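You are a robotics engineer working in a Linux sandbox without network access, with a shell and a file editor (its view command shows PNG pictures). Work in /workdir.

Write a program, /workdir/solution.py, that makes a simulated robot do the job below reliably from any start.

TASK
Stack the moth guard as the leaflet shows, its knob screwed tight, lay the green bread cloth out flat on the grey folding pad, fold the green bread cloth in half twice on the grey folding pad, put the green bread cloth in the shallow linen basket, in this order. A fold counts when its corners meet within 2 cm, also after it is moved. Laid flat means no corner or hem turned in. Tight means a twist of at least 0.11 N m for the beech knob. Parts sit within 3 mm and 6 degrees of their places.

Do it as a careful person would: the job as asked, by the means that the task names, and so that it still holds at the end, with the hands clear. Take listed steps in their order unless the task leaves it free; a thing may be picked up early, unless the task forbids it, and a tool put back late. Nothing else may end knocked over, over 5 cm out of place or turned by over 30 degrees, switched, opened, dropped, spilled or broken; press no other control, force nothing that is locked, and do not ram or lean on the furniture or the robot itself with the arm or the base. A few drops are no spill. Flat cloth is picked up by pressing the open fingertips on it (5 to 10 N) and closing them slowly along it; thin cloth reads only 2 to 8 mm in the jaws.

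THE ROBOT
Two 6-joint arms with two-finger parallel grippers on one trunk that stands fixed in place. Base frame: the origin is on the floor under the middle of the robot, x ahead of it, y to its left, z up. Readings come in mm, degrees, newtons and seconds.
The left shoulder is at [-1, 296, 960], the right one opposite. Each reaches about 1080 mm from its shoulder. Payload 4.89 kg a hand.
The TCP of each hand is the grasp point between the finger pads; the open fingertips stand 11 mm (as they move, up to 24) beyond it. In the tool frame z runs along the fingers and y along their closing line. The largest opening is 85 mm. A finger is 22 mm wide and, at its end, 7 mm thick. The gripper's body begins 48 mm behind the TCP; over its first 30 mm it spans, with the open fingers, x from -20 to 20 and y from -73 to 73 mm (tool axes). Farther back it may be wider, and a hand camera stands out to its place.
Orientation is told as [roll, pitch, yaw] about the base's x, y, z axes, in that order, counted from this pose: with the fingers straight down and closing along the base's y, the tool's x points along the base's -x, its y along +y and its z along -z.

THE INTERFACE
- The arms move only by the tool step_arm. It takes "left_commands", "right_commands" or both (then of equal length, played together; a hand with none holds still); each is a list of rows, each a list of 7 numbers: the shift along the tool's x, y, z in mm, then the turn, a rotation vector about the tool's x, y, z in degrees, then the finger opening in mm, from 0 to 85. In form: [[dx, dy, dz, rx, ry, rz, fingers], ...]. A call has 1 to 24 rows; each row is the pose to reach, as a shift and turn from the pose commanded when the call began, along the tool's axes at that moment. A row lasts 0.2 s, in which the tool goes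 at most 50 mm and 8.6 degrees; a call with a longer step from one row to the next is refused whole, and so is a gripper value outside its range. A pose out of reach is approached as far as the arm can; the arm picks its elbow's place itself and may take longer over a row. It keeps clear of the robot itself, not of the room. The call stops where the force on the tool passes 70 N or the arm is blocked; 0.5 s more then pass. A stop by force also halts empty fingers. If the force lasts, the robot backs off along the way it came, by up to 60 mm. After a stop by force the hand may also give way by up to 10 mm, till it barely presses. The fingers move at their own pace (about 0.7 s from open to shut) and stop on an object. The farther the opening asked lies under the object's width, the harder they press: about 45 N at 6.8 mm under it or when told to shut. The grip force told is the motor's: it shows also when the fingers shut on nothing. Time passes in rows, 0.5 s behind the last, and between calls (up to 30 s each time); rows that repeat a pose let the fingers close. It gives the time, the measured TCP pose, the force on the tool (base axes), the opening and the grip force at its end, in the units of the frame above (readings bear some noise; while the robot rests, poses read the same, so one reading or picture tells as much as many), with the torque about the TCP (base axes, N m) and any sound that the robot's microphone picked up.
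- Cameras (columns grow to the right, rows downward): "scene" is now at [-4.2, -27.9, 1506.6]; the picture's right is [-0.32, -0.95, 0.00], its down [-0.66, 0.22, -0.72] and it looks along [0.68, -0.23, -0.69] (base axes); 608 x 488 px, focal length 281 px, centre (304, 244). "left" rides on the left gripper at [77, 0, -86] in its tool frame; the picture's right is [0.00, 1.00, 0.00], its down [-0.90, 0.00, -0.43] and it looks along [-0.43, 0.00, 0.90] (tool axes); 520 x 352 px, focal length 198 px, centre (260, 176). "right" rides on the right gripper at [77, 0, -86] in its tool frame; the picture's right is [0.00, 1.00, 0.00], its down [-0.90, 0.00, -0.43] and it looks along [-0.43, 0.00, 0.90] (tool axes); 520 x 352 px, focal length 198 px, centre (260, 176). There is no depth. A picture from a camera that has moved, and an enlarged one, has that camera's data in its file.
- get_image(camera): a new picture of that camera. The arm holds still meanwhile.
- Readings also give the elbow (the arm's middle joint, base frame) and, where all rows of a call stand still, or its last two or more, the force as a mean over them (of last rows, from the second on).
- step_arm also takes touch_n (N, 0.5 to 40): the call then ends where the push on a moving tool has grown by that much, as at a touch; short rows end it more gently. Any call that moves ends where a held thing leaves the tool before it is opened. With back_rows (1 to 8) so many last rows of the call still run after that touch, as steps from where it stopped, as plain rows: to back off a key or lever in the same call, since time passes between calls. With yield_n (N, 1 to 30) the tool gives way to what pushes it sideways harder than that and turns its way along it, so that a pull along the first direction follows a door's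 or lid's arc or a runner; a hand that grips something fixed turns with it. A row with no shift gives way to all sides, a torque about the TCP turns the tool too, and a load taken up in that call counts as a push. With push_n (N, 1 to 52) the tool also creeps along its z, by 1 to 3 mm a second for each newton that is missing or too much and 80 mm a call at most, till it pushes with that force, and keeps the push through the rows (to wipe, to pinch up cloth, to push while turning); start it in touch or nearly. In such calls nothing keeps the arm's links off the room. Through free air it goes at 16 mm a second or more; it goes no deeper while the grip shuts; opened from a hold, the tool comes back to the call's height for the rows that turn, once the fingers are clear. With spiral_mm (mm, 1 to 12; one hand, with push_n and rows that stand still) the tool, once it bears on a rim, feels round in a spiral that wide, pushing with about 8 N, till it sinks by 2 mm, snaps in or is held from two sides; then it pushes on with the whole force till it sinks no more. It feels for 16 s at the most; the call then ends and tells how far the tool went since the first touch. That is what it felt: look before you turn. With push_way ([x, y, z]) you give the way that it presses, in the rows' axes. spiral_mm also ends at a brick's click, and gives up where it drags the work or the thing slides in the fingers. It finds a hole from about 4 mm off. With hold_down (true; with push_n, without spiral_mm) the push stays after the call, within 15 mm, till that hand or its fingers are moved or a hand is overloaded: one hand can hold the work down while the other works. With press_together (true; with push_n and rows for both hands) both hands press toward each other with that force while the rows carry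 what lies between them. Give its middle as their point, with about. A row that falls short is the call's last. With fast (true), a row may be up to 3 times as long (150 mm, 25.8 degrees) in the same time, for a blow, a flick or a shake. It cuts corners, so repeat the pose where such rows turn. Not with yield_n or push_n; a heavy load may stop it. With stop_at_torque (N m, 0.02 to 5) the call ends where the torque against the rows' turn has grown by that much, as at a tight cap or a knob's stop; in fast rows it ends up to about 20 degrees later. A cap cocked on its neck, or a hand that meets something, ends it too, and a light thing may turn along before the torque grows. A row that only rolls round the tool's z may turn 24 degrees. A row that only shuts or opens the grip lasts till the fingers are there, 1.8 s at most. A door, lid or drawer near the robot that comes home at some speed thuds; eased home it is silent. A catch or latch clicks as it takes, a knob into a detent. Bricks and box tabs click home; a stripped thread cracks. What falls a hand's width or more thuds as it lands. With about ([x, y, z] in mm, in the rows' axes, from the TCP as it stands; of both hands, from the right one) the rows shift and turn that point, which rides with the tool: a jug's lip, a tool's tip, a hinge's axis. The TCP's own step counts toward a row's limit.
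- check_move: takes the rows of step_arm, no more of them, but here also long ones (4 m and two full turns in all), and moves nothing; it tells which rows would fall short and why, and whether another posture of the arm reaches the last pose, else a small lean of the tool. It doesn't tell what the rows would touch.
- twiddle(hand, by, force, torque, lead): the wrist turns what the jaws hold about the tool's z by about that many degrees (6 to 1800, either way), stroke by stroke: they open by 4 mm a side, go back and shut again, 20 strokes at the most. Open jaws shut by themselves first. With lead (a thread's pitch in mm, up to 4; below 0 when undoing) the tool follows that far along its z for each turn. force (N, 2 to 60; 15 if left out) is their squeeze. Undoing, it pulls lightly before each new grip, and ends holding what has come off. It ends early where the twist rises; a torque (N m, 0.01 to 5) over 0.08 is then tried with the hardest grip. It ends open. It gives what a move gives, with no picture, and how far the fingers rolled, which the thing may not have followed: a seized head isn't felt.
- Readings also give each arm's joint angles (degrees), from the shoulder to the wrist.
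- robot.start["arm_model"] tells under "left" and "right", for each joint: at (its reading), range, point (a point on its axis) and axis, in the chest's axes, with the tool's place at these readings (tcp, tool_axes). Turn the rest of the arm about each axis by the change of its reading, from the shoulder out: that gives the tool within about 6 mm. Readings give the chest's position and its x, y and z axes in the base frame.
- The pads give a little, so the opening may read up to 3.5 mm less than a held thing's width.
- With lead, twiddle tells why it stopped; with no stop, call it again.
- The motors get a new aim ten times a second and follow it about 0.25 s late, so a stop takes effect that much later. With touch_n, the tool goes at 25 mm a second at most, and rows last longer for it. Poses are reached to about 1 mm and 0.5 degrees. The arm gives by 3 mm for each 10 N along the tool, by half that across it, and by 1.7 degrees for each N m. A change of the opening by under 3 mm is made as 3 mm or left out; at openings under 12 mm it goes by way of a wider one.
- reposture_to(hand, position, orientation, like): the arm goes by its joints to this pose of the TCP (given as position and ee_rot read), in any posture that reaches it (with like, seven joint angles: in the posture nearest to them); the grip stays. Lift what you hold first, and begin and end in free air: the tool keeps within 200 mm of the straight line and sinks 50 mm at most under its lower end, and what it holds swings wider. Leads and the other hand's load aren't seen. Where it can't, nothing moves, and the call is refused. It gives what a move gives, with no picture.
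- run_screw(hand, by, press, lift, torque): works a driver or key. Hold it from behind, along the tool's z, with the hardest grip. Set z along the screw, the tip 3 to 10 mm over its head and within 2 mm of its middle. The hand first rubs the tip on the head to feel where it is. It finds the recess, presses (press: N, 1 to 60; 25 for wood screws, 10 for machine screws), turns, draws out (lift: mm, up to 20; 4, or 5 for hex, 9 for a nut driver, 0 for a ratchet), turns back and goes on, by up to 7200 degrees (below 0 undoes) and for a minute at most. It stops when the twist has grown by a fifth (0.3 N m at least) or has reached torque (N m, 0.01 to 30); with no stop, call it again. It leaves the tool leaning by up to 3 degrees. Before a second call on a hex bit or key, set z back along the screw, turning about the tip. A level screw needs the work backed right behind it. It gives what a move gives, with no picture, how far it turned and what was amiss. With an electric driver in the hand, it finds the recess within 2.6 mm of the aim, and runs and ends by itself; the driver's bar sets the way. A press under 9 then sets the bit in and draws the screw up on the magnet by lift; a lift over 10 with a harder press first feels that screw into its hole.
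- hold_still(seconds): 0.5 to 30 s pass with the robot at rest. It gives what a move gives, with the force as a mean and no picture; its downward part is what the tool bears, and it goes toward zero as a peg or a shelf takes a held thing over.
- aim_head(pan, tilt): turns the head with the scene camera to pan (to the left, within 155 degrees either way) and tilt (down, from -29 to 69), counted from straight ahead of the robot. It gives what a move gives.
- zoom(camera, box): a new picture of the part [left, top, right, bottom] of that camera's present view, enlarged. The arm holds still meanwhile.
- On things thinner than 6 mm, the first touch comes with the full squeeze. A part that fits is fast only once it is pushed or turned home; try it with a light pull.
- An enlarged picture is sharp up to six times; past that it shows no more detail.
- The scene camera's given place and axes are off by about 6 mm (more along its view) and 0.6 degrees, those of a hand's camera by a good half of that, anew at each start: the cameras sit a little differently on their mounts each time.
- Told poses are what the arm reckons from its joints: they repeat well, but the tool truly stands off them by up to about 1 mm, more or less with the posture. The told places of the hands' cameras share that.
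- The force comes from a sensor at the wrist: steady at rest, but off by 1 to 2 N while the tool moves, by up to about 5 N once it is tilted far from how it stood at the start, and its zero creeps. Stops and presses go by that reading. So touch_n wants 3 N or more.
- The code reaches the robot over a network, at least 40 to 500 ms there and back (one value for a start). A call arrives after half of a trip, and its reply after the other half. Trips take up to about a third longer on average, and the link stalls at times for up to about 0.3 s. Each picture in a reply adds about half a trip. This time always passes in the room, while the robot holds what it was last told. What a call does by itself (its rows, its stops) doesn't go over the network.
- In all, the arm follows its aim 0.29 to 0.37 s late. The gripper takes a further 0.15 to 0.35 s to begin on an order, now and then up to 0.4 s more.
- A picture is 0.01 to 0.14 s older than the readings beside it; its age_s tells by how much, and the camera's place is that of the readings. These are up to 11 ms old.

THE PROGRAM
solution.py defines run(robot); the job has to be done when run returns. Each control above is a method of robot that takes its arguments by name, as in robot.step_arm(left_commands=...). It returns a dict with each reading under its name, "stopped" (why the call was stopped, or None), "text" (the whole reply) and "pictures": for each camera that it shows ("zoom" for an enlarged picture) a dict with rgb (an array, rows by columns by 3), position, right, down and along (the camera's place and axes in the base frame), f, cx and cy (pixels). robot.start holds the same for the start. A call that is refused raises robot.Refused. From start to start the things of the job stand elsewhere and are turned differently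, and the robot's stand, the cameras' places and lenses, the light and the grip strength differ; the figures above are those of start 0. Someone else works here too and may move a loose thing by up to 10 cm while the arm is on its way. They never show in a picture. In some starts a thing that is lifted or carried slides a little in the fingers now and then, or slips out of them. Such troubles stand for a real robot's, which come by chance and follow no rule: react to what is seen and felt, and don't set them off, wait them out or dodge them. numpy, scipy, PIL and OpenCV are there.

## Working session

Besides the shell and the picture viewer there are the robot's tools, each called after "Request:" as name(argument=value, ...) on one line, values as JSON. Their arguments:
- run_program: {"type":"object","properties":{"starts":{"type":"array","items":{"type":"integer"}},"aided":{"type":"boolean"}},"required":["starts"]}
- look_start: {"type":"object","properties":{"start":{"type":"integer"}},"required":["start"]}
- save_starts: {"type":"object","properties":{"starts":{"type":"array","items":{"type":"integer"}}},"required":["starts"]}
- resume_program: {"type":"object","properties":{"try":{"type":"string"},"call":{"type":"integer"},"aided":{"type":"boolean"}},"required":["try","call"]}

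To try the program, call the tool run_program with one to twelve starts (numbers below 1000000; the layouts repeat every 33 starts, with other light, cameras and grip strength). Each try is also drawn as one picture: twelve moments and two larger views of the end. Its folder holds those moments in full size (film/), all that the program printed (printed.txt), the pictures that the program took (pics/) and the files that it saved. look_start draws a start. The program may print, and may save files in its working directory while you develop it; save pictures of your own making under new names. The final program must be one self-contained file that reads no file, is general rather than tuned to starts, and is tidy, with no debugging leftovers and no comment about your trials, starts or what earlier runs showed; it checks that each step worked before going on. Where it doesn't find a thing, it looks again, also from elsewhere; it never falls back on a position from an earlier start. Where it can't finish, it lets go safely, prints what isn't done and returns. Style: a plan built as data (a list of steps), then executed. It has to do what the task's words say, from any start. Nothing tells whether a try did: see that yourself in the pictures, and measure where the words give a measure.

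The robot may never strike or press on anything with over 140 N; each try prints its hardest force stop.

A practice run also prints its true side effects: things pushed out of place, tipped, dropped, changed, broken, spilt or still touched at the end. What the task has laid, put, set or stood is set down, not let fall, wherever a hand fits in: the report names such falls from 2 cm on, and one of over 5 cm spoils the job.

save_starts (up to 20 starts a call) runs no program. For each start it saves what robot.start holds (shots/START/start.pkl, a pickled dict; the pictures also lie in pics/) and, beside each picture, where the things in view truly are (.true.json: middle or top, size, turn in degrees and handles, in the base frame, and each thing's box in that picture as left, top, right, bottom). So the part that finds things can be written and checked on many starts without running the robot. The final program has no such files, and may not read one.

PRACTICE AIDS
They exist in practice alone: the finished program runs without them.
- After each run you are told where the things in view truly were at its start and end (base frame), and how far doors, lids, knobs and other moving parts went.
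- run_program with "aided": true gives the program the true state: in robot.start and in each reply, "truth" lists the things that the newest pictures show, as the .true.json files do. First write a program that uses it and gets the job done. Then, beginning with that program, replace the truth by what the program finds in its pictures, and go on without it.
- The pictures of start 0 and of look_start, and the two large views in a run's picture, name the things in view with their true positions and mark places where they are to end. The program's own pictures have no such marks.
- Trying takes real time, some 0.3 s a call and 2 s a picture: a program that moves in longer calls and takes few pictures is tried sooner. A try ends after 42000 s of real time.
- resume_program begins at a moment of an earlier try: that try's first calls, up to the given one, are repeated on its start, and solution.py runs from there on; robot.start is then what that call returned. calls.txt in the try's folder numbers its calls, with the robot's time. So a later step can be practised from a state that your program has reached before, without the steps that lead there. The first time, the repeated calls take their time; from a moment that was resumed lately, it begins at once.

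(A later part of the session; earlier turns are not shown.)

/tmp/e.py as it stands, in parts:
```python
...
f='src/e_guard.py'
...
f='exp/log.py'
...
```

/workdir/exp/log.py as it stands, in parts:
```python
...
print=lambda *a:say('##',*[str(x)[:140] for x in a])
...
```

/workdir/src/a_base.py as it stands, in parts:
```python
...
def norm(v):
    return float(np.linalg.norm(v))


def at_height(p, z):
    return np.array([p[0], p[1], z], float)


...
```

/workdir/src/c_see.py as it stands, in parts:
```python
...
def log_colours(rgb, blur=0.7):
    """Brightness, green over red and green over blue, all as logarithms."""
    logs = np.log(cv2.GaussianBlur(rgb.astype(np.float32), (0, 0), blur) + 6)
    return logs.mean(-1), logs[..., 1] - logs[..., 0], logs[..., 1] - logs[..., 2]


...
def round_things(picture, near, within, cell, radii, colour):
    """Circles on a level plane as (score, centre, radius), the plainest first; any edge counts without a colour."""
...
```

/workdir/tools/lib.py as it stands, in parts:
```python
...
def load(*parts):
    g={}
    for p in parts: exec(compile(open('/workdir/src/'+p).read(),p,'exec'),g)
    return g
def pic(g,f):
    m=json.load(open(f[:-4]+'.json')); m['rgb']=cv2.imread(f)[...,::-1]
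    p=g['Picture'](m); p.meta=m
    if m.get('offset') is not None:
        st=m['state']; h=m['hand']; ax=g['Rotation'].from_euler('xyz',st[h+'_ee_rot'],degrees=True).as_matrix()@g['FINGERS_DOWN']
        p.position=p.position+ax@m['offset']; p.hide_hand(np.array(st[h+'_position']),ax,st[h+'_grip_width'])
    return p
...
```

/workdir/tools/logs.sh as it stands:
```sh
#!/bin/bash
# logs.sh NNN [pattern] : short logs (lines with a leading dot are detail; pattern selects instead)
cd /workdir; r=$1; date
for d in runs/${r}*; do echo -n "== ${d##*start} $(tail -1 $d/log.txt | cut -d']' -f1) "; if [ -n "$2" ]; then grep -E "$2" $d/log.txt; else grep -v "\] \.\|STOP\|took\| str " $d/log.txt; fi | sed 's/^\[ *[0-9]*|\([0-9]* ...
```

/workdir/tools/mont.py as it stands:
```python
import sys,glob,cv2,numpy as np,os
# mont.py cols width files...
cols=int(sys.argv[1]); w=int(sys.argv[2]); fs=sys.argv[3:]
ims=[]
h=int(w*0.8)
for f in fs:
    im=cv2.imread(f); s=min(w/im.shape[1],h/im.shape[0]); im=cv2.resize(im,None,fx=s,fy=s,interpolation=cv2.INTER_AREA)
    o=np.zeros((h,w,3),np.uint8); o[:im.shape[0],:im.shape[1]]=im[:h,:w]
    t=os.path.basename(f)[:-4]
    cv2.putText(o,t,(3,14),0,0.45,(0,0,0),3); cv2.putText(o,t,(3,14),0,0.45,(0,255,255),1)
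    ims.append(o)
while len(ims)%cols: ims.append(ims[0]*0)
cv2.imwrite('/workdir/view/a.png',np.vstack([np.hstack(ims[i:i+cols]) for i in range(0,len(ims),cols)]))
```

Request:
run_program(starts=[506,520,525,516,519,1027,1036,1054,1028,1035,1051,1040], aided=true)

```text
start 506: the program ran to its end; ended at 318 s after 145 calls; force stops 1, the hardest at 70 N; side effects: none; picture: runs/034_start506/film.png
truly, at the start (base frame, mm): moth guard foot middle [804.0, -21.0, 827.0], turned -86.0 degrees; cedar ring middle [652.0, 157.0, 755.0], turned 162.0 degrees; lavender capsule middle [834.0, 128.0, 761.0], turned -86.0 degrees; cedar ring middle [648.0, 53.0, 756.0], turned 2.0 degrees; lavender capsule middle [760.0, 56.0, 761.0], turned 78.0 degrees; cedar ring middle [939.0, 48.0, 757.0], turned -117.0 degrees; lavender capsule middle [858.0, 66.0, 761.0], turned -34.0 degrees; cedar ring middle [666.0, -44.0, 757.0], turned -56.0 degrees; beech knob middle [968.0, -34.0, 756.0], turned -100.0 degrees; green bread cloth middle [820.0, -290.0, 761.0], its own corners [[949.0, -280.0, 743.0], [878.0, -359.0, 742.0], [701.0, -314.0, 742.0], [809.0, -113.0, 774.0]], 36% lying open; grey folding pad top [853.0, -299.0, 741.0], turned -87.0 degrees; basket top [782.0, -666.0, 746.0], turned -89.0 degrees; moth guard board middle [800.0, 45.0, 745.0], turned -86.0 degrees
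truly, at the end (base frame, mm): moth guard foot middle [809.0, -15.0, 827.0], turned -99.0 degrees; cedar ring middle [724.0, -131.0, 763.0], turned 177.0 degrees; lavender capsule middle [834.0, 128.0, 761.0], turned -86.0 degrees; cedar ring middle [666.0, -135.0, 763.0], turned 52.0 degrees; lavender capsule middle [760.0, 56.0, 761.0], turned 78.0 degrees; cedar ring middle [666.0, -135.0, 748.0], turned -169.0 degrees; lavender capsule middle [858.0, 66.0, 761.0], turned -34.0 degrees; cedar ring middle [723.0, -130.0, 748.0], turned 69.0 degrees; beech knob middle [968.0, -34.0, 756.0], turned -100.0 degrees; green bread cloth middle [820.0, -290.0, 761.0], its own corners [[949.0, -280.0, 743.0], [878.0, -359.0, 742.0], [701.0, -314.0, 742.0], [809.0, -113.0, 774.0]], 36% lying open; grey folding pad top [853.0, -299.0, 741.0], turned -87.0 degrees; basket top [782.0, -666.0, 746.0], turned -89.0 degrees

start 520: the program ran to its end; ended at 509 s after 222 calls; force stops 0; side effects: none; picture: runs/034_start520/film.png
truly, at the start (base frame, mm): moth guard foot middle [793.0, 6.0, 820.0], turned -89.0 degrees; cedar ring middle [831.0, 196.0, 754.0], turned -41.0 degrees; lavender capsule middle [840.0, 95.0, 761.0], turned 40.0 degrees; cedar ring middle [649.0, 86.0, 757.0], turned 17.0 degrees; lavender capsule middle [911.0, 155.0, 761.0], turned -89.0 degrees; cedar ring middle [752.0, 152.0, 757.0], turned -89.0 degrees; lavender capsule middle [922.0, 66.0, 761.0], turned 47.0 degrees; cedar ring middle [647.0, -29.0, 757.0], turned 71.0 degrees; beech knob middle [857.0, -10.0, 762.0], turned 4.0 degrees; green bread cloth middle [769.0, -265.0, 762.0], its own corners [[884.0, -232.0, 742.0], [810.0, -339.0, 742.0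], [665.0, -250.0, 742.0], [785.0, -112.0, 743.0]], 30% lying open; grey folding pad top [844.0, -272.0, 741.0], turned -89.0 degrees; basket top [806.0, -679.0, 746.0], turned -92.0 degrees; moth guard board middle [792.0, 72.0, 746.0], turned -89.0 degrees
truly, at the end (base frame, mm): moth guard foot middle [793.0, 6.0, 820.0], turned -88.0 degrees; cedar ring middle [793.0, 5.0, 873.0], turned -46.0 degrees; lavender capsule middle [793.0, 6.0, 789.0], turned 56.0 degrees; cedar ring middle [792.0, 5.0, 839.0], turned 8.0 degrees; lavender capsule middle [792.0, 5.0, 822.0], turned -104.0 degrees; cedar ring middle [793.0, 6.0, 772.0], turned -98.0 degrees; lavender capsule middle [793.0, 5.0, 856.0], turned 37.0 degrees; cedar ring middle [792.0, 5.0, 805.0], turned 92.0 degrees; beech knob middle [793.0, 6.0, 891.0], turned -157.0 degrees; green bread cloth middle [769.0, -265.0, 762.0], its own corners [[884.0, -232.0, 742.0], [810.0, -339.0, 742.0], [665.0, -250.0, 742.0], [785.0, -112.0, 743.0]], 30% lying open; grey folding pad top [844.0, -272.0, 741.0], turned -89.0 degrees; basket top [806.0, -679.0, 746.0], turned -92.0 degrees

start 525: the program ran to its end; ended at 511 s after 227 calls; force stops 0; side effects: none; picture: runs/034_start525/film.png
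truly, at the start (base frame, mm): moth guard foot middle [775.0, -22.0, 830.0], turned -86.0 degrees; cedar ring middle [609.0, 154.0, 757.0], turned 93.0 degrees; lavender capsule middle [803.0, 134.0, 763.0], turned -86.0 degrees; cedar ring middle [634.0, 30.0, 759.0], turned 72.0 degrees; lavender capsule middle [731.0, 102.0, 763.0], turned 112.0 degrees; cedar ring middle [809.0, 68.0, 759.0], turned -101.0 degrees; lavender capsule middle [917.0, 40.0, 763.0], turned -14.0 degrees; cedar ring middle [625.0, -73.0, 758.0], turned -65.0 degrees; beech knob middle [846.0, -29.0, 765.0], turned -122.0 degrees; green bread cloth middle [843.0, -274.0, 764.0], its own corners [[965.0, -253.0, 746.0], [904.0, -337.0, 744.0], [721.0, -299.0, 744.0], [861.0, -133.0, 744.0]], 32% lying open; grey folding pad top [853.0, -297.0, 743.0], turned -83.0 degrees; basket top [811.0, -690.0, 749.0], turned -83.0 degrees; moth guard board middle [770.0, 47.0, 748.0], turned -86.0 degrees; shallow linen basket middle [811.0, -690.0, 766.0], turned -83.0 degrees
truly, at the end (base frame, mm): moth guard foot middle [774.0, -23.0, 830.0], turned -85.0 degrees; cedar ring middle [774.0, -24.0, 814.0], turned 68.0 degrees; lavender capsule middle [773.0, -24.0, 833.0], turned -95.0 degrees; cedar ring middle [773.0, -24.0, 890.0], turned 86.0 degrees; lavender capsule middle [773.0, -24.0, 795.0], turned 97.0 degrees; cedar ring middle [774.0, -24.0, 776.0], turned -115.0 degrees; lavender capsule middle [773.0, -23.0, 871.0], turned -21.0 degrees; cedar ring middle [773.0, -24.0, 852.0], turned -50.0 degrees; beech knob middle [774.0, -23.0, 911.0], turned -47.0 degrees; green bread cloth middle [843.0, -274.0, 764.0], its own corners [[965.0, -253.0, 746.0], [904.0, -337.0, 744.0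], [721.0, -299.0, 744.0], [861.0, -133.0, 744.0]], 32% lying open; grey folding pad top [853.0, -297.0, 743.0], turned -83.0 degrees; basket top [811.0, -690.0, 749.0], turned -83.0 degrees

start 516: the program ran to its end; ended at 754 s after 353 calls; force stops 3, the hardest at 87 N; side effects: none; picture: runs/034_start516/film.png
truly, at the start (base frame, mm): moth guard foot middle [841.0, 28.0, 821.0], turned -167.0 degrees; cedar ring middle [670.0, 168.0, 755.0], turned -84.0 degrees; lavender capsule middle [792.0, 110.0, 759.0], turned 83.0 degrees; cedar ring middle [707.0, 72.0, 755.0], turned -41.0 degrees; lavender capsule middle [901.0, 187.0, 759.0], turned -30.0 degrees; cedar ring middle [818.0, 187.0, 755.0], turned -131.0 degrees; lavender capsule middle [900.0, 114.0, 759.0], turned -84.0 degrees; cedar ring middle [738.0, -3.0, 755.0], turned 0.0 degrees; beech knob middle [602.0, 38.0, 752.0], turned -167.0 degrees; green bread cloth middle [866.0, -220.0, 767.0], its own corners [[970.0, -179.0, 762.0], [911.0, -295.0, 740.0], [807.0, -286.0, 749.0], [863.0, -109.0, 779.0]], 20% lying open; grey folding pad top [842.0, -243.0, 740.0], turned -86.0 degrees; basket top [812.0, -631.0, 745.0], turned -97.0 degrees; moth guard board middle [790.0, 97.0, 744.0], turned -84.0 degrees
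truly, at the end (base frame, mm): moth guard foot middle [843.0, 26.0, 821.0], turned -167.0 degrees; cedar ring middle [843.0, 26.0, 805.0], turned -109.0 degrees; lavender capsule middle [843.0, 26.0, 788.0], turned 91.0 degrees; cedar ring middle [843.0, 27.0, 771.0], turned -51.0 degrees; lavender capsule middle [843.0, 26.0, 858.0], turned -29.0 degrees; cedar ring middle [843.0, 27.0, 875.0], turned -139.0 degrees; lavender capsule middle [842.0, 26.0, 823.0], turned -103.0 degrees; cedar ring middle [843.0, 26.0, 840.0], turned -19.0 degrees; beech knob middle [738.0, -4.0, 760.0], turned -65.0 degrees; green bread cloth middle [794.0, -129.0, 766.0], its own corners [[866.0, -144.0, 759.0], [865.0, -178.0, 740.0], [729.0, -195.0, 746.0], [812.0, -8.0, 765.0]], 23% lying open; grey folding pad top [842.0, -243.0, 740.0], turned -86.0 degrees; basket top [812.0, -631.0, 745.0], turned -97.0 degrees

start 519: the program ran to its end; ended at 505 s after 224 calls; force stops 0; side effects: none; picture: runs/034_start519/film.png
truly, at the start (base frame, mm): moth guard foot middle [768.0, 97.0, 828.0], turned 138.0 degrees; cedar ring middle [649.0, 255.0, 759.0], turned -11.0 degrees; lavender capsule middle [814.0, 250.0, 763.0], turned -84.0 degrees; cedar ring middle [670.0, 150.0, 759.0], turned -84.0 degrees; lavender capsule middle [878.0, 247.0, 763.0], turned 43.0 degrees; cedar ring middle [738.0, 186.0, 759.0], turned 73.0 degrees; lavender capsule middle [939.0, 147.0, 761.0], turned -46.0 degrees; cedar ring middle [663.0, 33.0, 759.0], turned -54.0 degrees; beech knob middle [872.0, 89.0, 764.0], turned -109.0 degrees; green bread cloth middle [831.0, -159.0, 770.0], its own corners [[913.0, -141.0, 757.0], [854.0, -226.0, 744.0],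 [730.0, -217.0, 744.0], [853.0, -87.0, 781.0]], 19% lying open; basket top [874.0, -539.0, 748.0], turned -75.0 degrees; moth guard board middle [783.0, 162.0, 747.0], turned -84.0 degrees
truly, at the end (base frame, mm): moth guard foot middle [767.0, 98.0, 828.0], turned 138.0 degrees; cedar ring middle [766.0, 99.0, 812.0], turned -37.0 degrees; lavender capsule middle [767.0, 99.0, 794.0], turned -93.0 degrees; cedar ring middle [767.0, 98.0, 885.0], turned -92.0 degrees; lavender capsule middle [767.0, 98.0, 830.0], turned 30.0 degrees; cedar ring middle [766.0, 98.0, 775.0], turned 49.0 degrees; lavender capsule middle [767.0, 98.0, 867.0], turned -37.0 degrees; cedar ring middle [767.0, 98.0, 849.0], turned -45.0 degrees; beech knob middle [767.0, 98.0, 905.0], turned 101.0 degrees; green bread cloth middle [831.0, -159.0, 770.0], its own corners [[913.0, -141.0, 757.0], [854.0, -226.0, 744.0], [730.0, -217.0, 744.0], [853.0, -87.0, 781.0]], 19% lying open; basket top [874.0, -539.0, 748.0], turned -75.0 degrees

start 1027: the program ran to its end; ended at 667 s after 307 calls; force stops 0; side effects: none; picture: runs/034_start1027/film.png
truly, at the start (base frame, mm): moth guard foot middle [772.0, -105.0, 817.0], turned -92.0 degrees; cedar ring middle [672.0, 94.0, 744.0], turned -104.0 degrees; lavender capsule middle [875.0, -54.0, 752.0], turned -66.0 degrees; cedar ring middle [655.0, 0.0, 747.0], turned -96.0 degrees; lavender capsule middle [872.0, 41.0, 752.0], turned -92.0 degrees; cedar ring middle [740.0, 43.0, 747.0], turned -92.0 degrees; lavender capsule middle [752.0, -28.0, 752.0], turned 37.0 degrees; cedar ring middle [625.0, -135.0, 747.0], turned -109.0 degrees; beech knob middle [908.0, -115.0, 753.0], turned -15.0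 degrees; green bread cloth middle [829.0, -358.0, 760.0], its own corners [[917.0, -319.0, 734.0], [850.0, -423.0, 732.0], [738.0, -404.0, 732.0], [838.0, -268.0, 780.0]], 21% lying open; grey folding pad top [813.0, -378.0, 731.0], turned -89.0 degrees; basket top [766.0, -743.0, 737.0], turned -85.0 degrees; moth guard board middle [775.0, -39.0, 736.0], turned -92.0 degrees
truly, at the end (base frame, mm): moth guard foot middle [772.0, -105.0, 817.0], turned -92.0 degrees; cedar ring middle [672.0, 94.0, 744.0], turned -104.0 degrees; lavender capsule middle [875.0, -54.0, 752.0], turned -66.0 degrees; cedar ring middle [655.0, 0.0, 747.0], turned -96.0 degrees; lavender capsule middle [872.0, 41.0, 752.0], turned -92.0 degrees; cedar ring middle [740.0, 43.0, 747.0], turned -92.0 degrees; lavender capsule middle [752.0, -28.0, 752.0], turned 37.0 degrees; cedar ring middle [625.0, -134.0, 747.0], turned -109.0 degrees; beech knob middle [908.0, -115.0, 753.0], turned -15.0 degrees; green bread cloth middle [739.0, -749.0, 745.0], its own corners [[811.0, -651.0, 742.0], [813.0, -680.0, 737.0], [804.0, -662.0, 737.0], [770.0, -681.0, 737.0]], 25% lying open; grey folding pad top [813.0, -378.0, 731.0], turned -89.0 degrees; basket top [766.0, -743.0, 737.0], turned -85.0 degrees

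start 1036: the program ran to its end; ended at 785 s after 371 calls; force stops 0; side effects: lc cloth is still touched; picture: runs/034_start1036/film.png
truly, at the start (base frame, mm): moth guard foot middle [784.0, -60.0, 827.0], turned -85.0 degrees; cedar ring middle [644.0, 95.0, 754.0], turned -72.0 degrees; lavender capsule middle [811.0, 87.0, 758.0], turned -139.0 degrees; cedar ring middle [624.0, 1.0, 752.0], turned -102.0 degrees; lavender capsule middle [907.0, 109.0, 758.0], turned 1.0 degrees; cedar ring middle [734.0, 91.0, 754.0], turned -85.0 degrees; lavender capsule middle [890.0, 25.0, 758.0], turned -85.0 degrees; cedar ring middle [701.0, -74.0, 754.0], turned -150.0 degrees; beech knob middle [892.0, -54.0, 760.0], turned -85.0 degrees; green bread cloth middle [874.0, -309.0, 762.0], its own corners [[961.0, -268.0, 741.0], [915.0, -359.0, 738.0], [772.0, -380.0, 738.0], [871.0, -215.0, 781.0]], 23% lying open; grey folding pad top [855.0, -330.0, 738.0], turned -85.0 degrees; basket top [812.0, -706.0, 743.0], turned -92.0 degrees; moth guard board middle [778.0, 10.0, 742.0], turned -85.0 degrees
truly, at the end (base frame, mm): moth guard foot middle [784.0, -60.0, 827.0], turned -85.0 degrees; cedar ring middle [644.0, 95.0, 754.0], turned -72.0 degrees; cedar ring middle [624.0, 1.0, 752.0], turned -102.0 degrees; cedar ring middle [734.0, 91.0, 754.0], turned -85.0 degrees; cedar ring middle [701.0, -74.0, 754.0], turned -150.0 degrees; beech knob middle [892.0, -54.0, 760.0], turned -85.0 degrees; green bread cloth middle [679.0, -331.0, 724.0], its own corners [[643.0, -472.0, 600.0], [510.0, -210.0, 746.0], [835.0, -140.0, 744.0], [842.0, -499.0, 758.0]], 73% lying open; grey folding pad top [855.0, -330.0, 738.0], turned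 -85.0 degrees; moth guard leaflet middle [1120.0, -214.0, 870.0], turned -68.0 degrees; moth guard board middle [778.0, 10.0, 742.0], turned -85.0 degrees; shallow linen basket middle [812.0, -706.0, 762.0], turned -92.0 degrees

start 1054: the program ran to its end; ended at 428 s after 214 calls; force stops 0; side effects: none; picture: runs/034_start1054/film.png
truly, at the start (base frame, mm): moth guard foot middle [800.0, 54.0, 820.0], turned -82.0 degrees; cedar ring middle [613.0, 211.0, 746.0], turned 130.0 degrees; lavender capsule middle [816.0, 163.0, 753.0], turned -174.0 degrees; cedar ring middle [634.0, 108.0, 748.0], turned -69.0 degrees; lavender capsule middle [898.0, 216.0, 753.0], turned -82.0 degrees; cedar ring middle [742.0, 194.0, 748.0], turned -82.0 degrees; lavender capsule middle [905.0, 165.0, 753.0], turned -174.0 degrees; cedar ring middle [948.0, 65.0, 748.0], turned 69.0 degrees; beech knob middle [727.0, 138.0, 754.0], turned -113.0 degrees; green bread cloth middle [854.0, -199.0, 758.0], its own corners [[942.0, -162.0, 738.0], [878.0, -266.0, 733.0], [763.0, -244.0, 734.0], [871.0, -140.0, 781.0]], 20% lying open; basket top [953.0, -552.0, 737.0], turned -83.0 degrees
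truly, at the end (base frame, mm): moth guard foot middle [799.0, 55.0, 820.0], turned -82.0 degrees; cedar ring middle [612.0, 212.0, 746.0], turned 131.0 degrees; lavender capsule middle [816.0, 163.0, 753.0], turned -174.0 degrees; cedar ring middle [633.0, 109.0, 748.0], turned -68.0 degrees; lavender capsule middle [898.0, 216.0, 753.0], turned -82.0 degrees; cedar ring middle [742.0, 195.0, 748.0], turned -82.0 degrees; lavender capsule middle [906.0, 165.0, 753.0], turned -174.0 degrees; cedar ring middle [947.0, 65.0, 748.0], turned 69.0 degrees; beech knob middle [727.0, 139.0, 754.0], turned -113.0 degrees; green bread cloth middle [933.0, -556.0, 742.0], its own corners [[1013.0, -465.0, 741.0], [1005.0, -452.0, 744.0], [989.0, -453.0, 739.0], [1006.0, -458.0, 738.0]], 26% lying open; grey folding pad top [873.0, -217.0, 733.0], turned -84.0 degrees; basket top [953.0, -552.0, 737.0], turned -83.0 degrees

start 1028: the program ran to its end; ended at 638 s after 305 calls; force stops 0; side effects: lc cloth is still touched; picture: runs/034_start1028/film.png
truly, at the start (base frame, mm): moth guard foot middle [779.0, 155.0, 835.0], turned -84.0 degrees; cedar ring middle [608.0, 326.0, 761.0], turned -2.0 degrees; lavender capsule middle [777.0, 231.0, 768.0], turned 152.0 degrees; cedar ring middle [614.0, 226.0, 762.0], turned -75.0 degrees; lavender capsule middle [882.0, 310.0, 768.0], turned -84.0 degrees; cedar ring middle [727.0, 293.0, 764.0], turned -84.0 degrees; lavender capsule middle [871.0, 219.0, 768.0], turned -149.0 degrees; cedar ring middle [699.0, 92.0, 762.0], turned -172.0 degrees; beech knob middle [892.0, 162.0, 769.0], turned -84.0 degrees; green bread cloth middle [839.0, -112.0, 773.0], its own corners [[950.0, -65.0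, 748.0], [889.0, -185.0, 748.0], [728.0, -164.0, 748.0], [847.0, -25.0, 792.0]], 23% lying open; basket top [850.0, -529.0, 752.0], turned -85.0 degrees; moth guard board middle [772.0, 219.0, 752.0], turned -84.0 degrees
truly, at the end (base frame, mm): moth guard foot middle [779.0, 155.0, 835.0], turned -84.0 degrees; cedar ring middle [608.0, 326.0, 761.0], turned -2.0 degrees; lavender capsule middle [777.0, 231.0, 768.0], turned 152.0 degrees; cedar ring middle [614.0, 226.0, 762.0], turned -75.0 degrees; lavender capsule middle [882.0, 310.0, 768.0], turned -84.0 degrees; cedar ring middle [727.0, 293.0, 764.0], turned -84.0 degrees; lavender capsule middle [871.0, 219.0, 768.0], turned -149.0 degrees; cedar ring middle [704.0, 98.0, 763.0], turned -164.0 degrees; beech knob middle [892.0, 162.0, 769.0], turned -84.0 degrees; green bread cloth middle [787.0, -103.0, 765.0], its own corners [[697.0, -162.0, 754.0], [652.0, 59.0, 748.0], [756.0, -236.0, 748.0], [970.0, -237.0, 749.0]], 34% lying open; grey folding pad top [859.0, -120.0, 748.0], turned -84.0 degrees; moth guard board middle [772.0, 219.0, 752.0], turned -84.0 degrees; shallow linen basket middle [850.0, -529.0, 769.0], turned -85.0 degrees; clothes peg board middle [872.0, 259.0, 432.0], turned -84.0 degrees

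start 1035: the program ran to its end; ended at 553 s after 288 calls; force stops 0; side effects: none; picture: runs/034_start1035/film.png
truly, at the start (base frame, mm): moth guard foot middle [800.0, 90.0, 821.0], turned 15.0 degrees; cedar ring middle [627.0, 226.0, 758.0], turned -84.0 degrees; lavender capsule middle [785.0, 207.0, 762.0], turned -174.0 degrees; cedar ring middle [634.0, 146.0, 758.0], turned -84.0 degrees; lavender capsule middle [860.0, 249.0, 762.0], turned -84.0 degrees; cedar ring middle [706.0, 234.0, 758.0], turned -84.0 degrees; lavender capsule middle [897.0, 163.0, 762.0], turned -91.0 degrees; cedar ring middle [597.0, 65.0, 755.0], turned -109.0 degrees; beech knob middle [887.0, 79.0, 763.0], turned 101.0 degrees; green bread cloth middle [745.0, -182.0, 772.0], its own corners [[836.0, -133.0, 749.0], [761.0, -247.0, 744.0], [649.0, -241.0, 744.0], [786.0, -118.0, 767.0]], 20% lying open; grey folding pad top [826.0, -188.0, 743.0], turned -84.0 degrees; basket top [805.0, -564.0, 748.0], turned -88.0 degrees; moth guard board middle [751.0, 157.0, 747.0], turned -84.0 degrees
truly, at the end (base frame, mm): moth guard foot middle [800.0, 90.0, 821.0], turned 15.0 degrees; cedar ring middle [627.0, 226.0, 758.0], turned -84.0 degrees; lavender capsule middle [785.0, 207.0, 762.0], turned -174.0 degrees; cedar ring middle [634.0, 146.0, 758.0], turned -84.0 degrees; lavender capsule middle [860.0, 249.0, 762.0], turned -84.0 degrees; cedar ring middle [706.0, 234.0, 758.0], turned -84.0 degrees; lavender capsule middle [897.0, 163.0, 762.0], turned -91.0 degrees; cedar ring middle [597.0, 65.0, 755.0], turned -109.0 degrees; beech knob middle [887.0, 79.0, 763.0], turned 101.0 degrees; green bread cloth middle [783.0, -562.0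, 752.0], its own corners [[869.0, -474.0, 751.0], [867.0, -476.0, 753.0], [851.0, -465.0, 749.0], [863.0, -470.0, 749.0]], 26% lying open; grey folding pad top [826.0, -188.0, 743.0], turned -84.0 degrees; basket top [805.0, -564.0, 748.0], turned -88.0 degrees

start 1051: the program ran to its end; ended at 588 s after 274 calls; force stops 0; side effects: lc cloth is still touched; picture: runs/034_start1051/film.png
truly, at the start (base frame, mm): moth guard foot middle [812.0, 92.0, 835.0], turned -5.0 degrees; cedar ring middle [659.0, 278.0, 764.0], turned -59.0 degrees; lavender capsule middle [878.0, 241.0, 770.0], turned 170.0 degrees; cedar ring middle [707.0, 161.0, 766.0], turned -3.0 degrees; lavender capsule middle [823.0, 173.0, 770.0], turned 21.0 degrees; cedar ring middle [750.0, 244.0, 766.0], turned -87.0 degrees; lavender capsule middle [903.0, 175.0, 770.0], turned -87.0 degrees; cedar ring middle [671.0, 55.0, 766.0], turned 104.0 degrees; beech knob middle [905.0, 107.0, 771.0], turned -65.0 degrees; green bread cloth middle [893.0, -160.0, 774.0], its own corners [[987.0, -129.0, 770.0], [934.0, -228.0, 751.0], [779.0, -188.0, 751.0], [915.0, -21.0, 751.0]], 23% lying open; grey folding pad top [856.0, -178.0, 750.0], turned -87.0 degrees; basket top [809.0, -562.0, 755.0], turned -83.0 degrees; moth guard board middle [791.0, 164.0, 754.0], turned -87.0 degrees
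truly, at the end (base frame, mm): moth guard foot middle [816.0, 101.0, 835.0], turned -8.0 degrees; cedar ring middle [669.0, 294.0, 764.0], turned -57.0 degrees; lavender capsule middle [888.0, 247.0, 770.0], turned 168.0 degrees; cedar ring middle [714.0, 173.0, 766.0], turned -5.0 degrees; lavender capsule middle [830.0, 181.0, 770.0], turned 19.0 degrees; cedar ring middle [760.0, 255.0, 766.0], turned -89.0 degrees; lavender capsule middle [910.0, 181.0, 770.0], turned -89.0 degrees; cedar ring middle [682.0, 64.0, 766.0], turned 105.0 degrees; beech knob middle [910.0, 113.0, 771.0], turned -67.0 degrees; green bread cloth middle [803.0, -179.0, 752.0], its own corners [[989.0, -353.0, 751.0], [952.0, 5.0, 754.0], [616.0, -68.0, 751.0], [625.0, -347.0, 749.0]], 90% lying open; grey folding pad top [856.0, -178.0, 750.0], turned -87.0 degrees; moth guard leaflet middle [1161.0, -125.0, 883.0], turned -82.0 degrees; moth guard board middle [798.0, 174.0, 754.0], turned -89.0 degrees; shallow linen basket middle [809.0, -562.0, 772.0], turned -83.0 degrees

start 1040: the program ran to its end; ended at 586 s after 256 calls; force stops 0; side effects: mg ring7 is still touched; lc cloth is still touched; picture: runs/034_start1040/film.png
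truly, at the start (base frame, mm): moth guard foot middle [770.0, -103.0, 823.0], turned -6.0 degrees; cedar ring middle [651.0, 76.0, 755.0], turned -152.0 degrees; lavender capsule middle [796.0, 20.0, 759.0], turned -6.0 degrees; cedar ring middle [611.0, -5.0, 755.0], turned -111.0 degrees; lavender capsule middle [899.0, 32.0, 759.0], turned -83.0 degrees; cedar ring middle [725.0, 43.0, 755.0], turned -94.0 degrees; lavender capsule middle [900.0, -50.0, 759.0], turned 134.0 degrees; cedar ring middle [623.0, -132.0, 755.0], turned -85.0 degrees; beech knob middle [863.0, -116.0, 760.0], turned -94.0 degrees; green bread cloth middle [792.0, -359.0, 767.0], its own corners [[892.0, -344.0, 743.0], [805.0, -443.0, 739.0], [688.0, -416.0, 739.0], [830.0, -233.0, 762.0]], 20% lying open; grey folding pad top [778.0, -385.0, 738.0], turned -94.0 degrees; basket top [696.0, -762.0, 744.0], turned -97.0 degrees; moth guard board middle [756.0, -38.0, 743.0], turned -94.0 degrees
truly, at the end (base frame, mm): moth guard foot middle [771.0, -100.0, 823.0], turned -7.0 degrees; cedar ring middle [655.0, 81.0, 755.0], turned -153.0 degrees; lavender capsule middle [800.0, 23.0, 759.0], turned -7.0 degrees; cedar ring middle [614.0, 1.0, 755.0], turned -112.0 degrees; cedar ring middle [729.0, 47.0, 755.0], turned -95.0 degrees; cedar ring middle [629.0, -131.0, 767.0], turned -75.0 degrees; beech knob middle [864.0, -114.0, 760.0], turned -95.0 degrees; green bread cloth middle [713.0, -370.0, 753.0], its own corners [[692.0, -428.0, 739.0], [814.0, -543.0, 739.0], [607.0, -466.0, 739.0], [609.0, -154.0, 791.0]], 33% lying open; grey folding pad top [778.0, -385.0, 738.0], turned -94.0 degrees; basket top [696.0, -762.0, 744.0], turned -97.0 degrees; moth guard board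 middle [759.0, -35.0, 743.0], turned -95.0 degrees; moth guard leaflet middle [1033.0, -314.0, 871.0], turned -92.0 degrees; shallow linen basket middle [696.0, -762.0, 763.0], turned -97.0 degrees
```

```bash
cd /workdir && W=70 tools/logs.sh 034
```

```text
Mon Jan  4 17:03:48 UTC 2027
== 1027 [2784|307|667s 38 open 0.21|38 hem False|93 cover 0.7|124 swivel -86|128 hem False|182 cover 0.9|201 FLAT 0.98 [5,2,5,8] z 15|204 smooth|208 FLAT 0.98 [5,2,5,3] z 15|239 FOLD 2 est 11 [371,183,372,180] sk2 bl11 rg5|239 true [9,15] [[41,165],[52,175],[18,-188],[21,-196]]|243 FOLD 2 est 11 [371,183,371,180] sk2 bl11 rg5|243 true [9,15] [[41,165],[52,175],[18,-188],[21,-196]]|247 swivel 98|251 FOLD 2 est 13 [181,369,181,369] sk6 bl13 rg6|251 true [10,18] [[29,-53],[17,-40],[379,-50],[388,-46]]|276 FOLD 4 est 10 [186,185,187,184] sk7 bl4 rg5|276 true 30 [[-2,-5],[3,19],[-1,-7],[-1,-7]]|282 FOLD 4 est 9 [185,185,187,184] sk7 bl5 rg5|282 true 30 [[-2,-5],[3,19],[-1,-7],[-1,-7]]|287 swivel 189|291 FOLD 4 est 10 [187,185,184,186] sk10 bl3 rg6|291 true 31 [[-0,7],[0,-20],[-0,7],[-0,6]]|306 FOLD 4 est 19 [178,190,184,183] sk12 bl8 rg7|306 true 51 [[12,17],[13,-12],[5,6],[-30,-12]]|307 LEFT []
== 1028 [3003|305|638s 37 open 0.23|37 hem False|92 cover 0.1|129 cover 1.0|160 swivel -96|164 hem False|225 cover 1.0|252 open 0.89 [5,4,1,4] [319,360,320,369] sk1 bl5 rg14 0.00 z 4|256 swivel -97|260 hem False|305 TIME
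== 1035 [2599|288|553s 36 open 0.20|36 hem False|171 cover 1.0|190 FLAT 0.96 [3,4,3,4] z 1|194 FLAT 0.96 [3,4,3,5] z 1|220 FOLD 2 est 10 [363,183,369,179] sk3 bl10 rg5|220 true [2,8] [[20,154],[14,149],[34,-206],[32,-205]]|224 FOLD 2 est 10 [362,183,369,179] sk2 bl10 rg5|224 true [2,8] [[20,154],[14,149],[34,-206],[32,-205]]|228 swivel 93|232 FOLD 2 est 10 [182,360,179,364] sk3 bl10 rg3|232 true [2,8] [[13,-35],[18,-41],[372,-47],[371,-48]]|257 FOLD 4 est 14 [186,181,182,185] sk7 bl7 rg5|257 true 8 [[-3,4],[2,-1],[1,-2],[-1,-0]]|263 FOLD 4 est 14 [186,181,182,185] sk6 bl7 rg5|263 true 8 [[-3,4],[2,-1],[1,-2],[-1,-0]]|268 swivel 186|272 FOLD 4 est 12 [184,185,184,181] sk4 bl8 rg4|272 true 9 [[3,-5],[-3,2],[-1,2],[1,1]]|287 FOLD 4 est 15 [181,184,186,186] sk1 bl10 rg4|287 true 20 [[6,-3],[4,-5],[-11,7],[1,1]]|288 LEFT []
== 1036 [3003|371|785s 41 open 0.23|41 hem False|124 cover 0.7|143 open 0.98 [2,4,3,13] z 1|146 smooth|150 open 1.00 [2,5,3,14] z 2|153 smooth|157 open 1.00 [2,5,3,14] z 2|167 hem True|170 cover 1.0|189 open 0.98 [2,3,3,13] z 1|192 smooth|196 open 0.98 [2,3,3,14] z 3|199 smooth|203 open 0.98 [2,3,3,14] z 3|213 hem True|216 cover 1.0|235 open 0.98 [1,3,3,14] z 6|238 smooth|242 open 1.00 [1,3,3,14] z 5|245 smooth|249 open 1.00 [1,3,3,14] z 5|249 ## cloth does not come to lie flat.|254 open 1.00 [1,3,3,14] z 5|257 smooth|261 open 1.00 [1,3,3,14] z 5|264 smooth|268 open 1.00 [1,3,3,17] z 5|278 hem True|281 cover 1.0|300 open 0.98 [2,3,3,13] z 6|303 smooth|307 open 1.00 [2,4,2,14] z 6|310 smooth|314 open 1.00 [2,4,3,15] z 6|363 cover 1.0|371 TIME
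== 1040 [3008|256|586s 39 open 0.20|39 hem False|100 cover 1.0|127 open 0.86 [2,3,1,5] [311,361,320,370] sk18 bl5 rg29 0.08 z 3|131 swivel -99|135 hem False|224 cover 0.0|256 TIME
== 1051 [3004|274|588s 36 open 0.23|36 hem False|85 cover 0.0|170 cover 1.0|197 open 0.90 [2,1,2,2] [319,363,323,366] sk1 bl2 rg5 0.02 z 6|201 swivel -100|205 hem False|260 cover 1.0|274 TIME
== 1054 [1858|214|428s 36 open 0.20|36 hem False|97 cover 1.0|116 FLAT 0.99 [2,1,1,4] z 2|120 FLAT 0.99 [2,2,1,4] z 2|146 FOLD 2 est 11 [364,182,370,178] sk2 bl7 rg4|146 true [5,15] [[21,162],[8,154],[25,-208],[25,-203]]|150 FOLD 2 est 11 [364,182,369,178] sk3 bl6 rg4|150 true [5,15] [[21,162],[8,154],[25,-208],[25,-203]]|154 swivel 93|158 FOLD 2 est 7 [180,364,180,367] sk3 bl7 rg3|158 true [5,14] [[15,-43],[21,-56],[384,-48],[379,-48]]|183 FOLD 4 est 12 [186,183,186,185] sk4 bl7 rg4|183 true 18 [[-5,11],[-1,-4],[3,-5],[3,-1]]|189 FOLD 4 est 11 [186,183,185,184] sk5 bl7 rg4|189 true 18 [[-5,11],[-1,-4],[3,-5],[3,-1]]|194 swivel 185|198 FOLD 4 est 12 [186,185,182,183] sk4 bl7 rg5|198 true 19 [[6,-11],[0,4],[-4,5],[-2,1]]|213 FOLD 4 est 9 [183,185,184,182] sk1 bl7 rg3|213 true 27 [[9,-9],[2,5],[-14,6],[3,-1]]|214 LEFT []
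== 506 [ 445|145|318s 25 look ring [1.6,-0.1] tilt 0 -175.65|32 shift ring -175.65|42 ## rod is not where it was.|52 look ring [1.1,-0.3] tilt 18 5.32|59 shift ring 5.32|61 look ring [2.6,0.5] tilt 0 None|69 ## rod is not where it was.|79 look ring [2.2,-0.7] tilt 0 25.60|87 shift ring 25.60|89 look ring [0.1,-1.9] tilt 0 -43.31|91 ## a finger came down on something beside cedar ring.|98 look ring [1.1,-1] tilt 0 -44.24|105 shift ring -44.24|107 look ring [0.4,-1.7] tilt 0 -43.72|109 ## a finger came down on something beside cedar ring.|115 look ring [1.6,-0.3] tilt 17 -50.13|122 shift ring -50.13|124 look ring [-0.5,-2.8] tilt 0 None|125 ## stopped in row 4 (left hand): force on tool passed its limit at|132 look ring [0.2,-2] tilt 0 -44.24|139 shift ring -44.24|141 look ring [-1.2,-2.6] tilt 0 -43.90|143 ## a finger came down on something beside cedar ring.|145 LEFT ['stack part 1']
== 516 [1476|353|754s 147 knobfit 0.92 1.00|164 ## rod is not where it was.|175 knobfit 0.88 1.00|187 ## stopped in row 20 (left hand): force on tool passed its limit a|198 knobfit 0.87 1.00|210 ## stopped in row 20 (left hand): force on tool passed its limit a|221 knobfit 0.87 1.00|239 ## rod is not where it was.|250 knobfit 0.42 1.00|253 knobfit 0.52 1.00|255 knobfit 0.45 0.31|259 knobfit 0.66 1.00|267 shift knob|269 knobfit 0.72 0.31|278 shift knob 166.00 72|280 knobfit 0.89 1.00|288 shift knob|290 knobfit 0.89 1.00|298 shift knob|300 knobfit 0.90 1.00|308 shift knob|310 knobfit 0.52 0.31|312 knobfit 0.57 1.00|318 ## beech knob is not in jaws.|324 knobfit 1.01 1.00|332 shift knob|334 knobfit 0.92 1.00|346 ## stopped in row 20 (left hand): force on tool passed its limit a|353 LEFT ['screw kn']
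== 519 [1384|224|505s 60 look ring [0.7,-0.9] tilt 0 -46.26|67 shift ring -46.26|103 look ring [0.1,-0.8] tilt 0 57.94|110 shift ring 57.94|130 look sule [-1.2,-0.6] tilt 21 -174.84|138 shift sule -174.84|174 knobfit 0.79 1.00|182 shift knob|184 knobfit 0.80 1.00|224 GUARD done|224 knob -11.00 [0,0,77]|224 LEFT []
== 520 [1554|222|509s 60 look ring [-0.2,0.4] tilt 0 40.02|67 shift ring 40.02|146 look ring [-0.1,-1.1] tilt 18 -88.44|153 shift ring -88.44|172 knobfit 0.86 1.00|180 shift knob|182 knobfit 0.84 1.00|222 GUARD done|222 knob -10.00 [0,0,71]|222 LEFT []
== 525 [1444|227|510s 62 look ring [0.2,-0.8] tilt 17 -36.62|69 shift ring -36.62|105 look ring [0.4,-0.1] tilt 17 26.22|112 shift ring 26.22|131 look sule [0.2,-0.4] tilt 0 -165.42|140 shift sule -165.42|177 knobfit 0.80 1.00|185 shift knob|187 knobfit 0.73 1.00|227 GUARD done|227 knob -12.00 [0,0,81]|227 LEFT []
```

```bash
cd /workdir && grep -E "scan|rod|offset|grasp" runs/034_start506/log.txt | head -14 | cut -c1-150; echo; sed -n '/|140|/,$p' runs/034_start516/log.txt | head -5; grep -E "scan|rod|STOP" runs/034_start516/log.txt | tail -32 | cut -c1-200; ls runs/034_start506/p0[2-6]*.png runs/034_start516/p1[5-9]*.png runs/034_start516/p23*.png | xargs -n1 basename | tr '\n' ' '
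```

```text
[  41|21|29s] .offset [0,-1.9,-1.3] [2,-1.7,-5.1]
[  49|23|35s] .scan [[0,0]] [674.8,-40.2] r0.80 r0.78 r0.78 s0.82 s0.82 s0.82 k0.66 k0.46 k0.42 k0.41 k0.39
[  66|29|49s] .grasp 9.00 -1.52
[  93|38|69s] .grasp 1.36 -3.22
[ 101|42|73s] ## Could not stack part 1, a cedar ring: the rod is not where it was.
[ 128|50|94s] .scan [[0,0]] [669.3,-35] r0.80 r0.79 r0.78 s0.82 s0.82 s0.81 k0.66 k0.46 k0.41 k0.40 k0.38 k0.36
[ 142|56|106s] .grasp 9.00 0.10
[ 169|65|127s] .grasp 1.51 -0.60
[ 178|69|130s] ## Could not stack part 1, a cedar ring: the rod is not where it was.
[ 202|77|150s] .scan [[0,0]] [666.6,-128.3] r0.80 r0.78 s0.82 s0.82 s0.82 k0.66 k0.45 k0.40 k0.38 k0.37 k0.36 k0.36 k0.36
[ 222|83|163s] .grasp 9.00 -1.90
[ 275|95|194s] .scan [[0,0]] [666.7,-129.4] r0.80 r0.79 s0.82 s0.82 s0.82 k0.66 k0.44 k0.38 k0.38 k0.36
[ 297|102|213s] .grasp 9.00 -2.60
[ 340|113|239s] .scan [[0,0]] [666.4,-128.7] r0.79 r0.78 s0.82 s0.82 s0.82 k0.65 k0.46 k0.40 k0.36

[  53|24|39s] .scan [[0,0]] [839.9,30.7] r0.68 r0.68 r0.68 r0.65 s0.81 s0.80 s0.80 k0.75 k0.44 k0.41 k0.37
[  87|34|54s] .rod [1.1,0.5] tip 0.51 tilt 0
[ 113|41|69s] .scan [[0,0]] [841.5,29.9] r0.68 r0.67 r0.67 s0.81 s0.80 s0.65 k0.75 k0.37 k0.36
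[ 147|51|84s] .rod [0.9,0.3] tip 0.51 tilt 0
[ 179|58|98s] .scan [[0,0]] [840.3,29.1] r0.68 r0.68 r0.67 s0.81 s0.79 k0.77 k0.39 k0.39 k0.37
[ 213|68|114s] .rod [0.9,0.1] tip 0.51 tilt 0
[ 250|75|128s] .scan [[0,0]] [844.2,27.5] r0.67 r0.65 s0.81 s0.80 k0.74 k0.39 k0.37 k0.37 k0.36
[ 287|86|150s] .rod [0.4,-1.5] tip 0.51 tilt 0
[ 331|93|163s] .scan [[0,0]] [841.4,29.8] r0.68 r0.66 s0.79 k0.79 k0.40 k0.37 k0.37
[ 364|103|178s] .rod [0.2,-1.6] tip 0.51 tilt 0
[ 394|110|190s] .scan [[0,0]] [841.4,28.1] r0.68 s0.79 k0.79 k0.42 k0.41
[ 425|120|205s] .rod [0.4,-1.3] tip 0.51 tilt 0
[ 466|127|216s] .scan [[0,0]] [842.7,27.4] r0.66 k0.80 k0.38 k0.38
[ 501|137|231s] .rod [1.1,-1.4] tip 0.51 tilt 0
[ 540|145|242s] .scan [[0,0]] [840.5,32.5] k0.79 k0.42 k0.40 k0.38 k0.37 k0.36
[ 572|157|268s] .rod [4.5,3.3] tip 0.51 tilt 0
[ 623|164|283s] ## Could not screw the knob tight: the rod is not where it was.
[ 673|173|307s] .scan [[0,0]] [838.5,33.7] k0.74 k0.38 k0.37 k0.36
[ 737|186|339s] .rod [5.1,5.1] tip 0.51 tilt 0
[ 746|187|344s] STOP step_arm stopped in row 20 (left hand): the force on the tool passed its limit at 80 N (the readings are from after the stop) (hand on the other arm); the comm
[ 779|196|367s] .scan [[0,0]] [838.7,33.6] k0.62 k0.38 k0.37 k0.37
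[ 835|209|399s] .rod [5.7,5.4] tip 0.51 tilt 0
[ 845|210|404s] STOP step_arm stopped in row 20 (left hand): the force on the tool passed its limit at 87 N (the readings are from after the stop) (hand on the other arm); the comm
[ 882|219|426s] .scan [[0,0]] [838,33.9] k0.67 k0.39 k0.39 k0.37
[ 944|232|458s] .rod [5.6,5.1] tip 0.51 tilt 0
[ 993|239|473s] ## Could not screw the knob tight: the rod is not where it was.
[1021|244|484s] STOP step_arm stopped in row 1 (left hand): the held thing left the tool; the commanded pose is now the measured one
[1032|248|493s] .scan [[0,0]] [840.4,31] k0.42 k0.37 k0.37 k0.36
[1055|257|516s] .scan [[-40,-300]] [840.4,31] k0.75 k0.75 k0.53 k0.52 k0.51 k0.49 k0.45 k0.44 k0.43 k0.40 k0.39 k0.39 k0.38
[1334|322|674s] .scan [[0,0]] [840.8,30.6] k0.89 k0.55 k0.50 k0.49 k0.48 k0.43 k0.43 k0.42 k0.41 k0.41 k0.40 k0.40 k0.37 k0.37 k0.36
[1437|345|731s] .rod [4,4] tip 0.51 tilt 0
[1448|346|736s] STOP step_arm stopped in row 20 (left hand): the force on the tool passed its limit at 78 N (the readings are from after the stop) (hand on the other arm); the comm
p023_lz.png p025_lz.png p034_lz.png p040_lz.png p042_lz.png p050_lz.png p052_lz.png p061_lz.png p067_lz.png p069_lz.png p155_lz.png p157_lz.png p162_lz.png p164_lz.png p173_lz.png p175_lz.png p184_lz.png p186_lz.png p196_lz.png p198_lz.png p230_lz.png p232_lz.png p237_lz.png p239_lz.png 
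```

```bash
cd /workdir && python3 tools/mont.py 3 420 runs/034_start506/p023_lz.png runs/034_start516/p{155,157,162,164,186}_lz.png; python3 tools/calls.py 034_start516 176 188 2>&1 | cut -c1-220 | head -30; cat tools/calls.py
```

```text
Traceback (most recent call last):
  File "/workdir/tools/calls.py", line 3, in <module>
    for l in open(d+'/calls.jsonl'):
             ~~~~^^^^^^^^^^^^^^^^^^
FileNotFoundError: [Errno 2] No such file or directory: '034_start516/calls.jsonl'
import sys,json
d=sys.argv[1]; lo=int(sys.argv[2]) if len(sys.argv)>2 else 0; hi=int(sys.argv[3]) if len(sys.argv)>3 else 9999
for l in open(d+'/calls.jsonl'):
    r=json.loads(l)
    if not lo<=r['n']<=hi: continue
    ex={k[:110]:str(v)[:160] for k,v in r.items() if not k.startswith(('left_','right_','chest','head','time_s','left joints','right joints','taken','truth','opt','name','stopped')) and k!='n' and 'times;' not in k}
    if len(sys.argv)<=2 and not ex: continue
    print(r['n'],r['name'],r.get('time_s'),r['opt'] if r['name']!='zoom' else '',ex or '',r.get('stopped') or '',*[f"{h[0]}:{r[h+'_position']} {r[h+'_ee_rot']} F{r[h+'_wrist_force']} w{r[h+'_grip_width']} g{r[h+'_grip_force']}".replace(', ',',') for h in('left','right') if h+'_position' in r and len(sys.argv)>2 and (len(sys.argv)<5 or sys.argv[4]==h[0])])
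```

View /workdir/view/a.png

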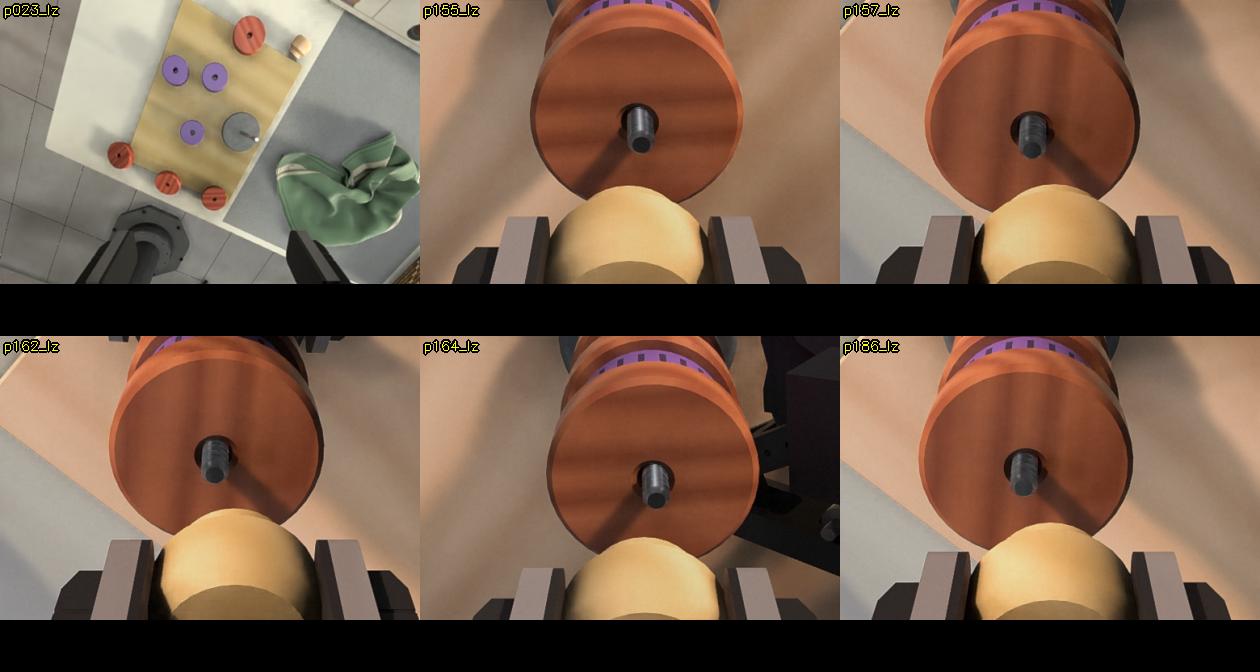

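```bash
cd /workdir && cat > /tmp/t2.py <<'E'
import sys,re; sys.path.insert(0,'/workdir/tools')
from lib import *
g=load('a_base.py','c_see.py'); globals().update(g)
t0=g['tint']
def t(rgb,n):
    l,r,b=log_colours(rgb)
    return {'dark':-l,'A':r-b/2,'B':-0.5*l+r-b/2,'C':-l+2*r-b}.get(n) if n in('dark','A','B','C') else t0(rgb,n)
g['tint']=t
for d in sorted(glob.glob('runs/032*')+glob.glob('runs/034_start5*')):
    n=[int(m) for m in re.findall(r'\|(\d+)\|\d+s\] .scan \[\[0,0',open(d+'/log.txt').read())]
    o=[]
    for k in (n[0],n[min(6,len(n)-1)]):
        p=pic(g,f'{d}/p{k:03d}_lz.png'); f=[t for t in p.meta['truth'] if 'foot' in t['name']][0]
        c=at_height(f['centre'],f['foot_top_z'][0]+11); r=f['size'][0]/2
        for col in('dark','A','B','C'):
            s=round_things(p,c+[0,60,0],250,1.4,[r*.92,r*1.08],col)
            o.append('%s %.2f/%.2f'%(col,max([x[0] for x in s if norm(x[1]-c)<9],default=0),max([x[0] for x in s if norm(x[1]-c)>=9],default=0)))
    print(d[-3:],*o)
E
python3 /tmp/t2.py
```

```text
330 dark 0.60/0.55 A 0.65/0.22 B 0.71/0.32 C 0.82/0.43 dark 0.54/0.51 A 0.39/0.00 B 0.54/0.31 C 0.64/0.40
332 dark 0.77/0.53 A 0.59/0.29 B 0.76/0.34 C 0.86/0.43 dark 0.59/0.46 A 0.00/0.38 B 0.57/0.37 C 0.64/0.45
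334 dark 0.70/0.53 A 0.62/0.25 B 0.74/0.33 C 0.85/0.46 dark 0.56/0.53 A 0.00/0.42 B 0.55/0.30 C 0.64/0.44
335 dark 0.78/0.52 A 0.63/0.29 B 0.78/0.32 C 0.87/0.41 dark 0.79/0.55 A 0.63/0.22 B 0.79/0.34 C 0.88/0.44
343 dark 0.74/0.54 A 0.60/0.27 B 0.75/0.37 C 0.85/0.48 dark 0.00/0.68 A 0.29/0.21 B 0.49/0.31 C 0.56/0.41
346 dark 0.70/0.49 A 0.64/0.25 B 0.74/0.33 C 0.85/0.43 dark 0.00/0.59 A 0.38/0.00 B 0.56/0.00 C 0.65/0.32
354 dark 0.75/0.58 A 0.62/0.23 B 0.75/0.34 C 0.86/0.44 dark 0.00/0.60 A 0.00/0.40 B 0.00/0.61 C 0.00/0.72
358 dark 0.61/0.55 A 0.58/0.21 B 0.69/0.28 C 0.82/0.40 dark 0.00/0.56 A 0.35/0.00 B 0.55/0.23 C 0.65/0.29
506 dark 0.52/0.54 A 0.62/0.28 B 0.67/0.31 C 0.79/0.39 dark 0.51/0.57 A 0.63/0.24 B 0.67/0.31 C 0.79/0.40
516 dark 0.73/0.47 A 0.59/0.21 B 0.73/0.35 C 0.84/0.44 dark 0.61/0.47 A 0.36/0.00 B 0.56/0.34 C 0.64/0.44
519 dark 0.71/0.60 A 0.62/0.25 B 0.72/0.34 C 0.83/0.44 dark 0.62/0.54 A 0.00/0.37 B 0.00/0.58 C 0.00/0.69
520 dark 0.65/0.58 A 0.62/0.21 B 0.72/0.35 C 0.83/0.45 dark 0.56/0.51 A 0.36/0.21 B 0.54/0.33 C 0.64/0.43
525 dark 0.67/0.52 A 0.63/0.29 B 0.72/0.33 C 0.83/0.44 dark 0.56/0.52 A 0.00/0.41 B 0.56/0.32 C 0.64/0.42
```

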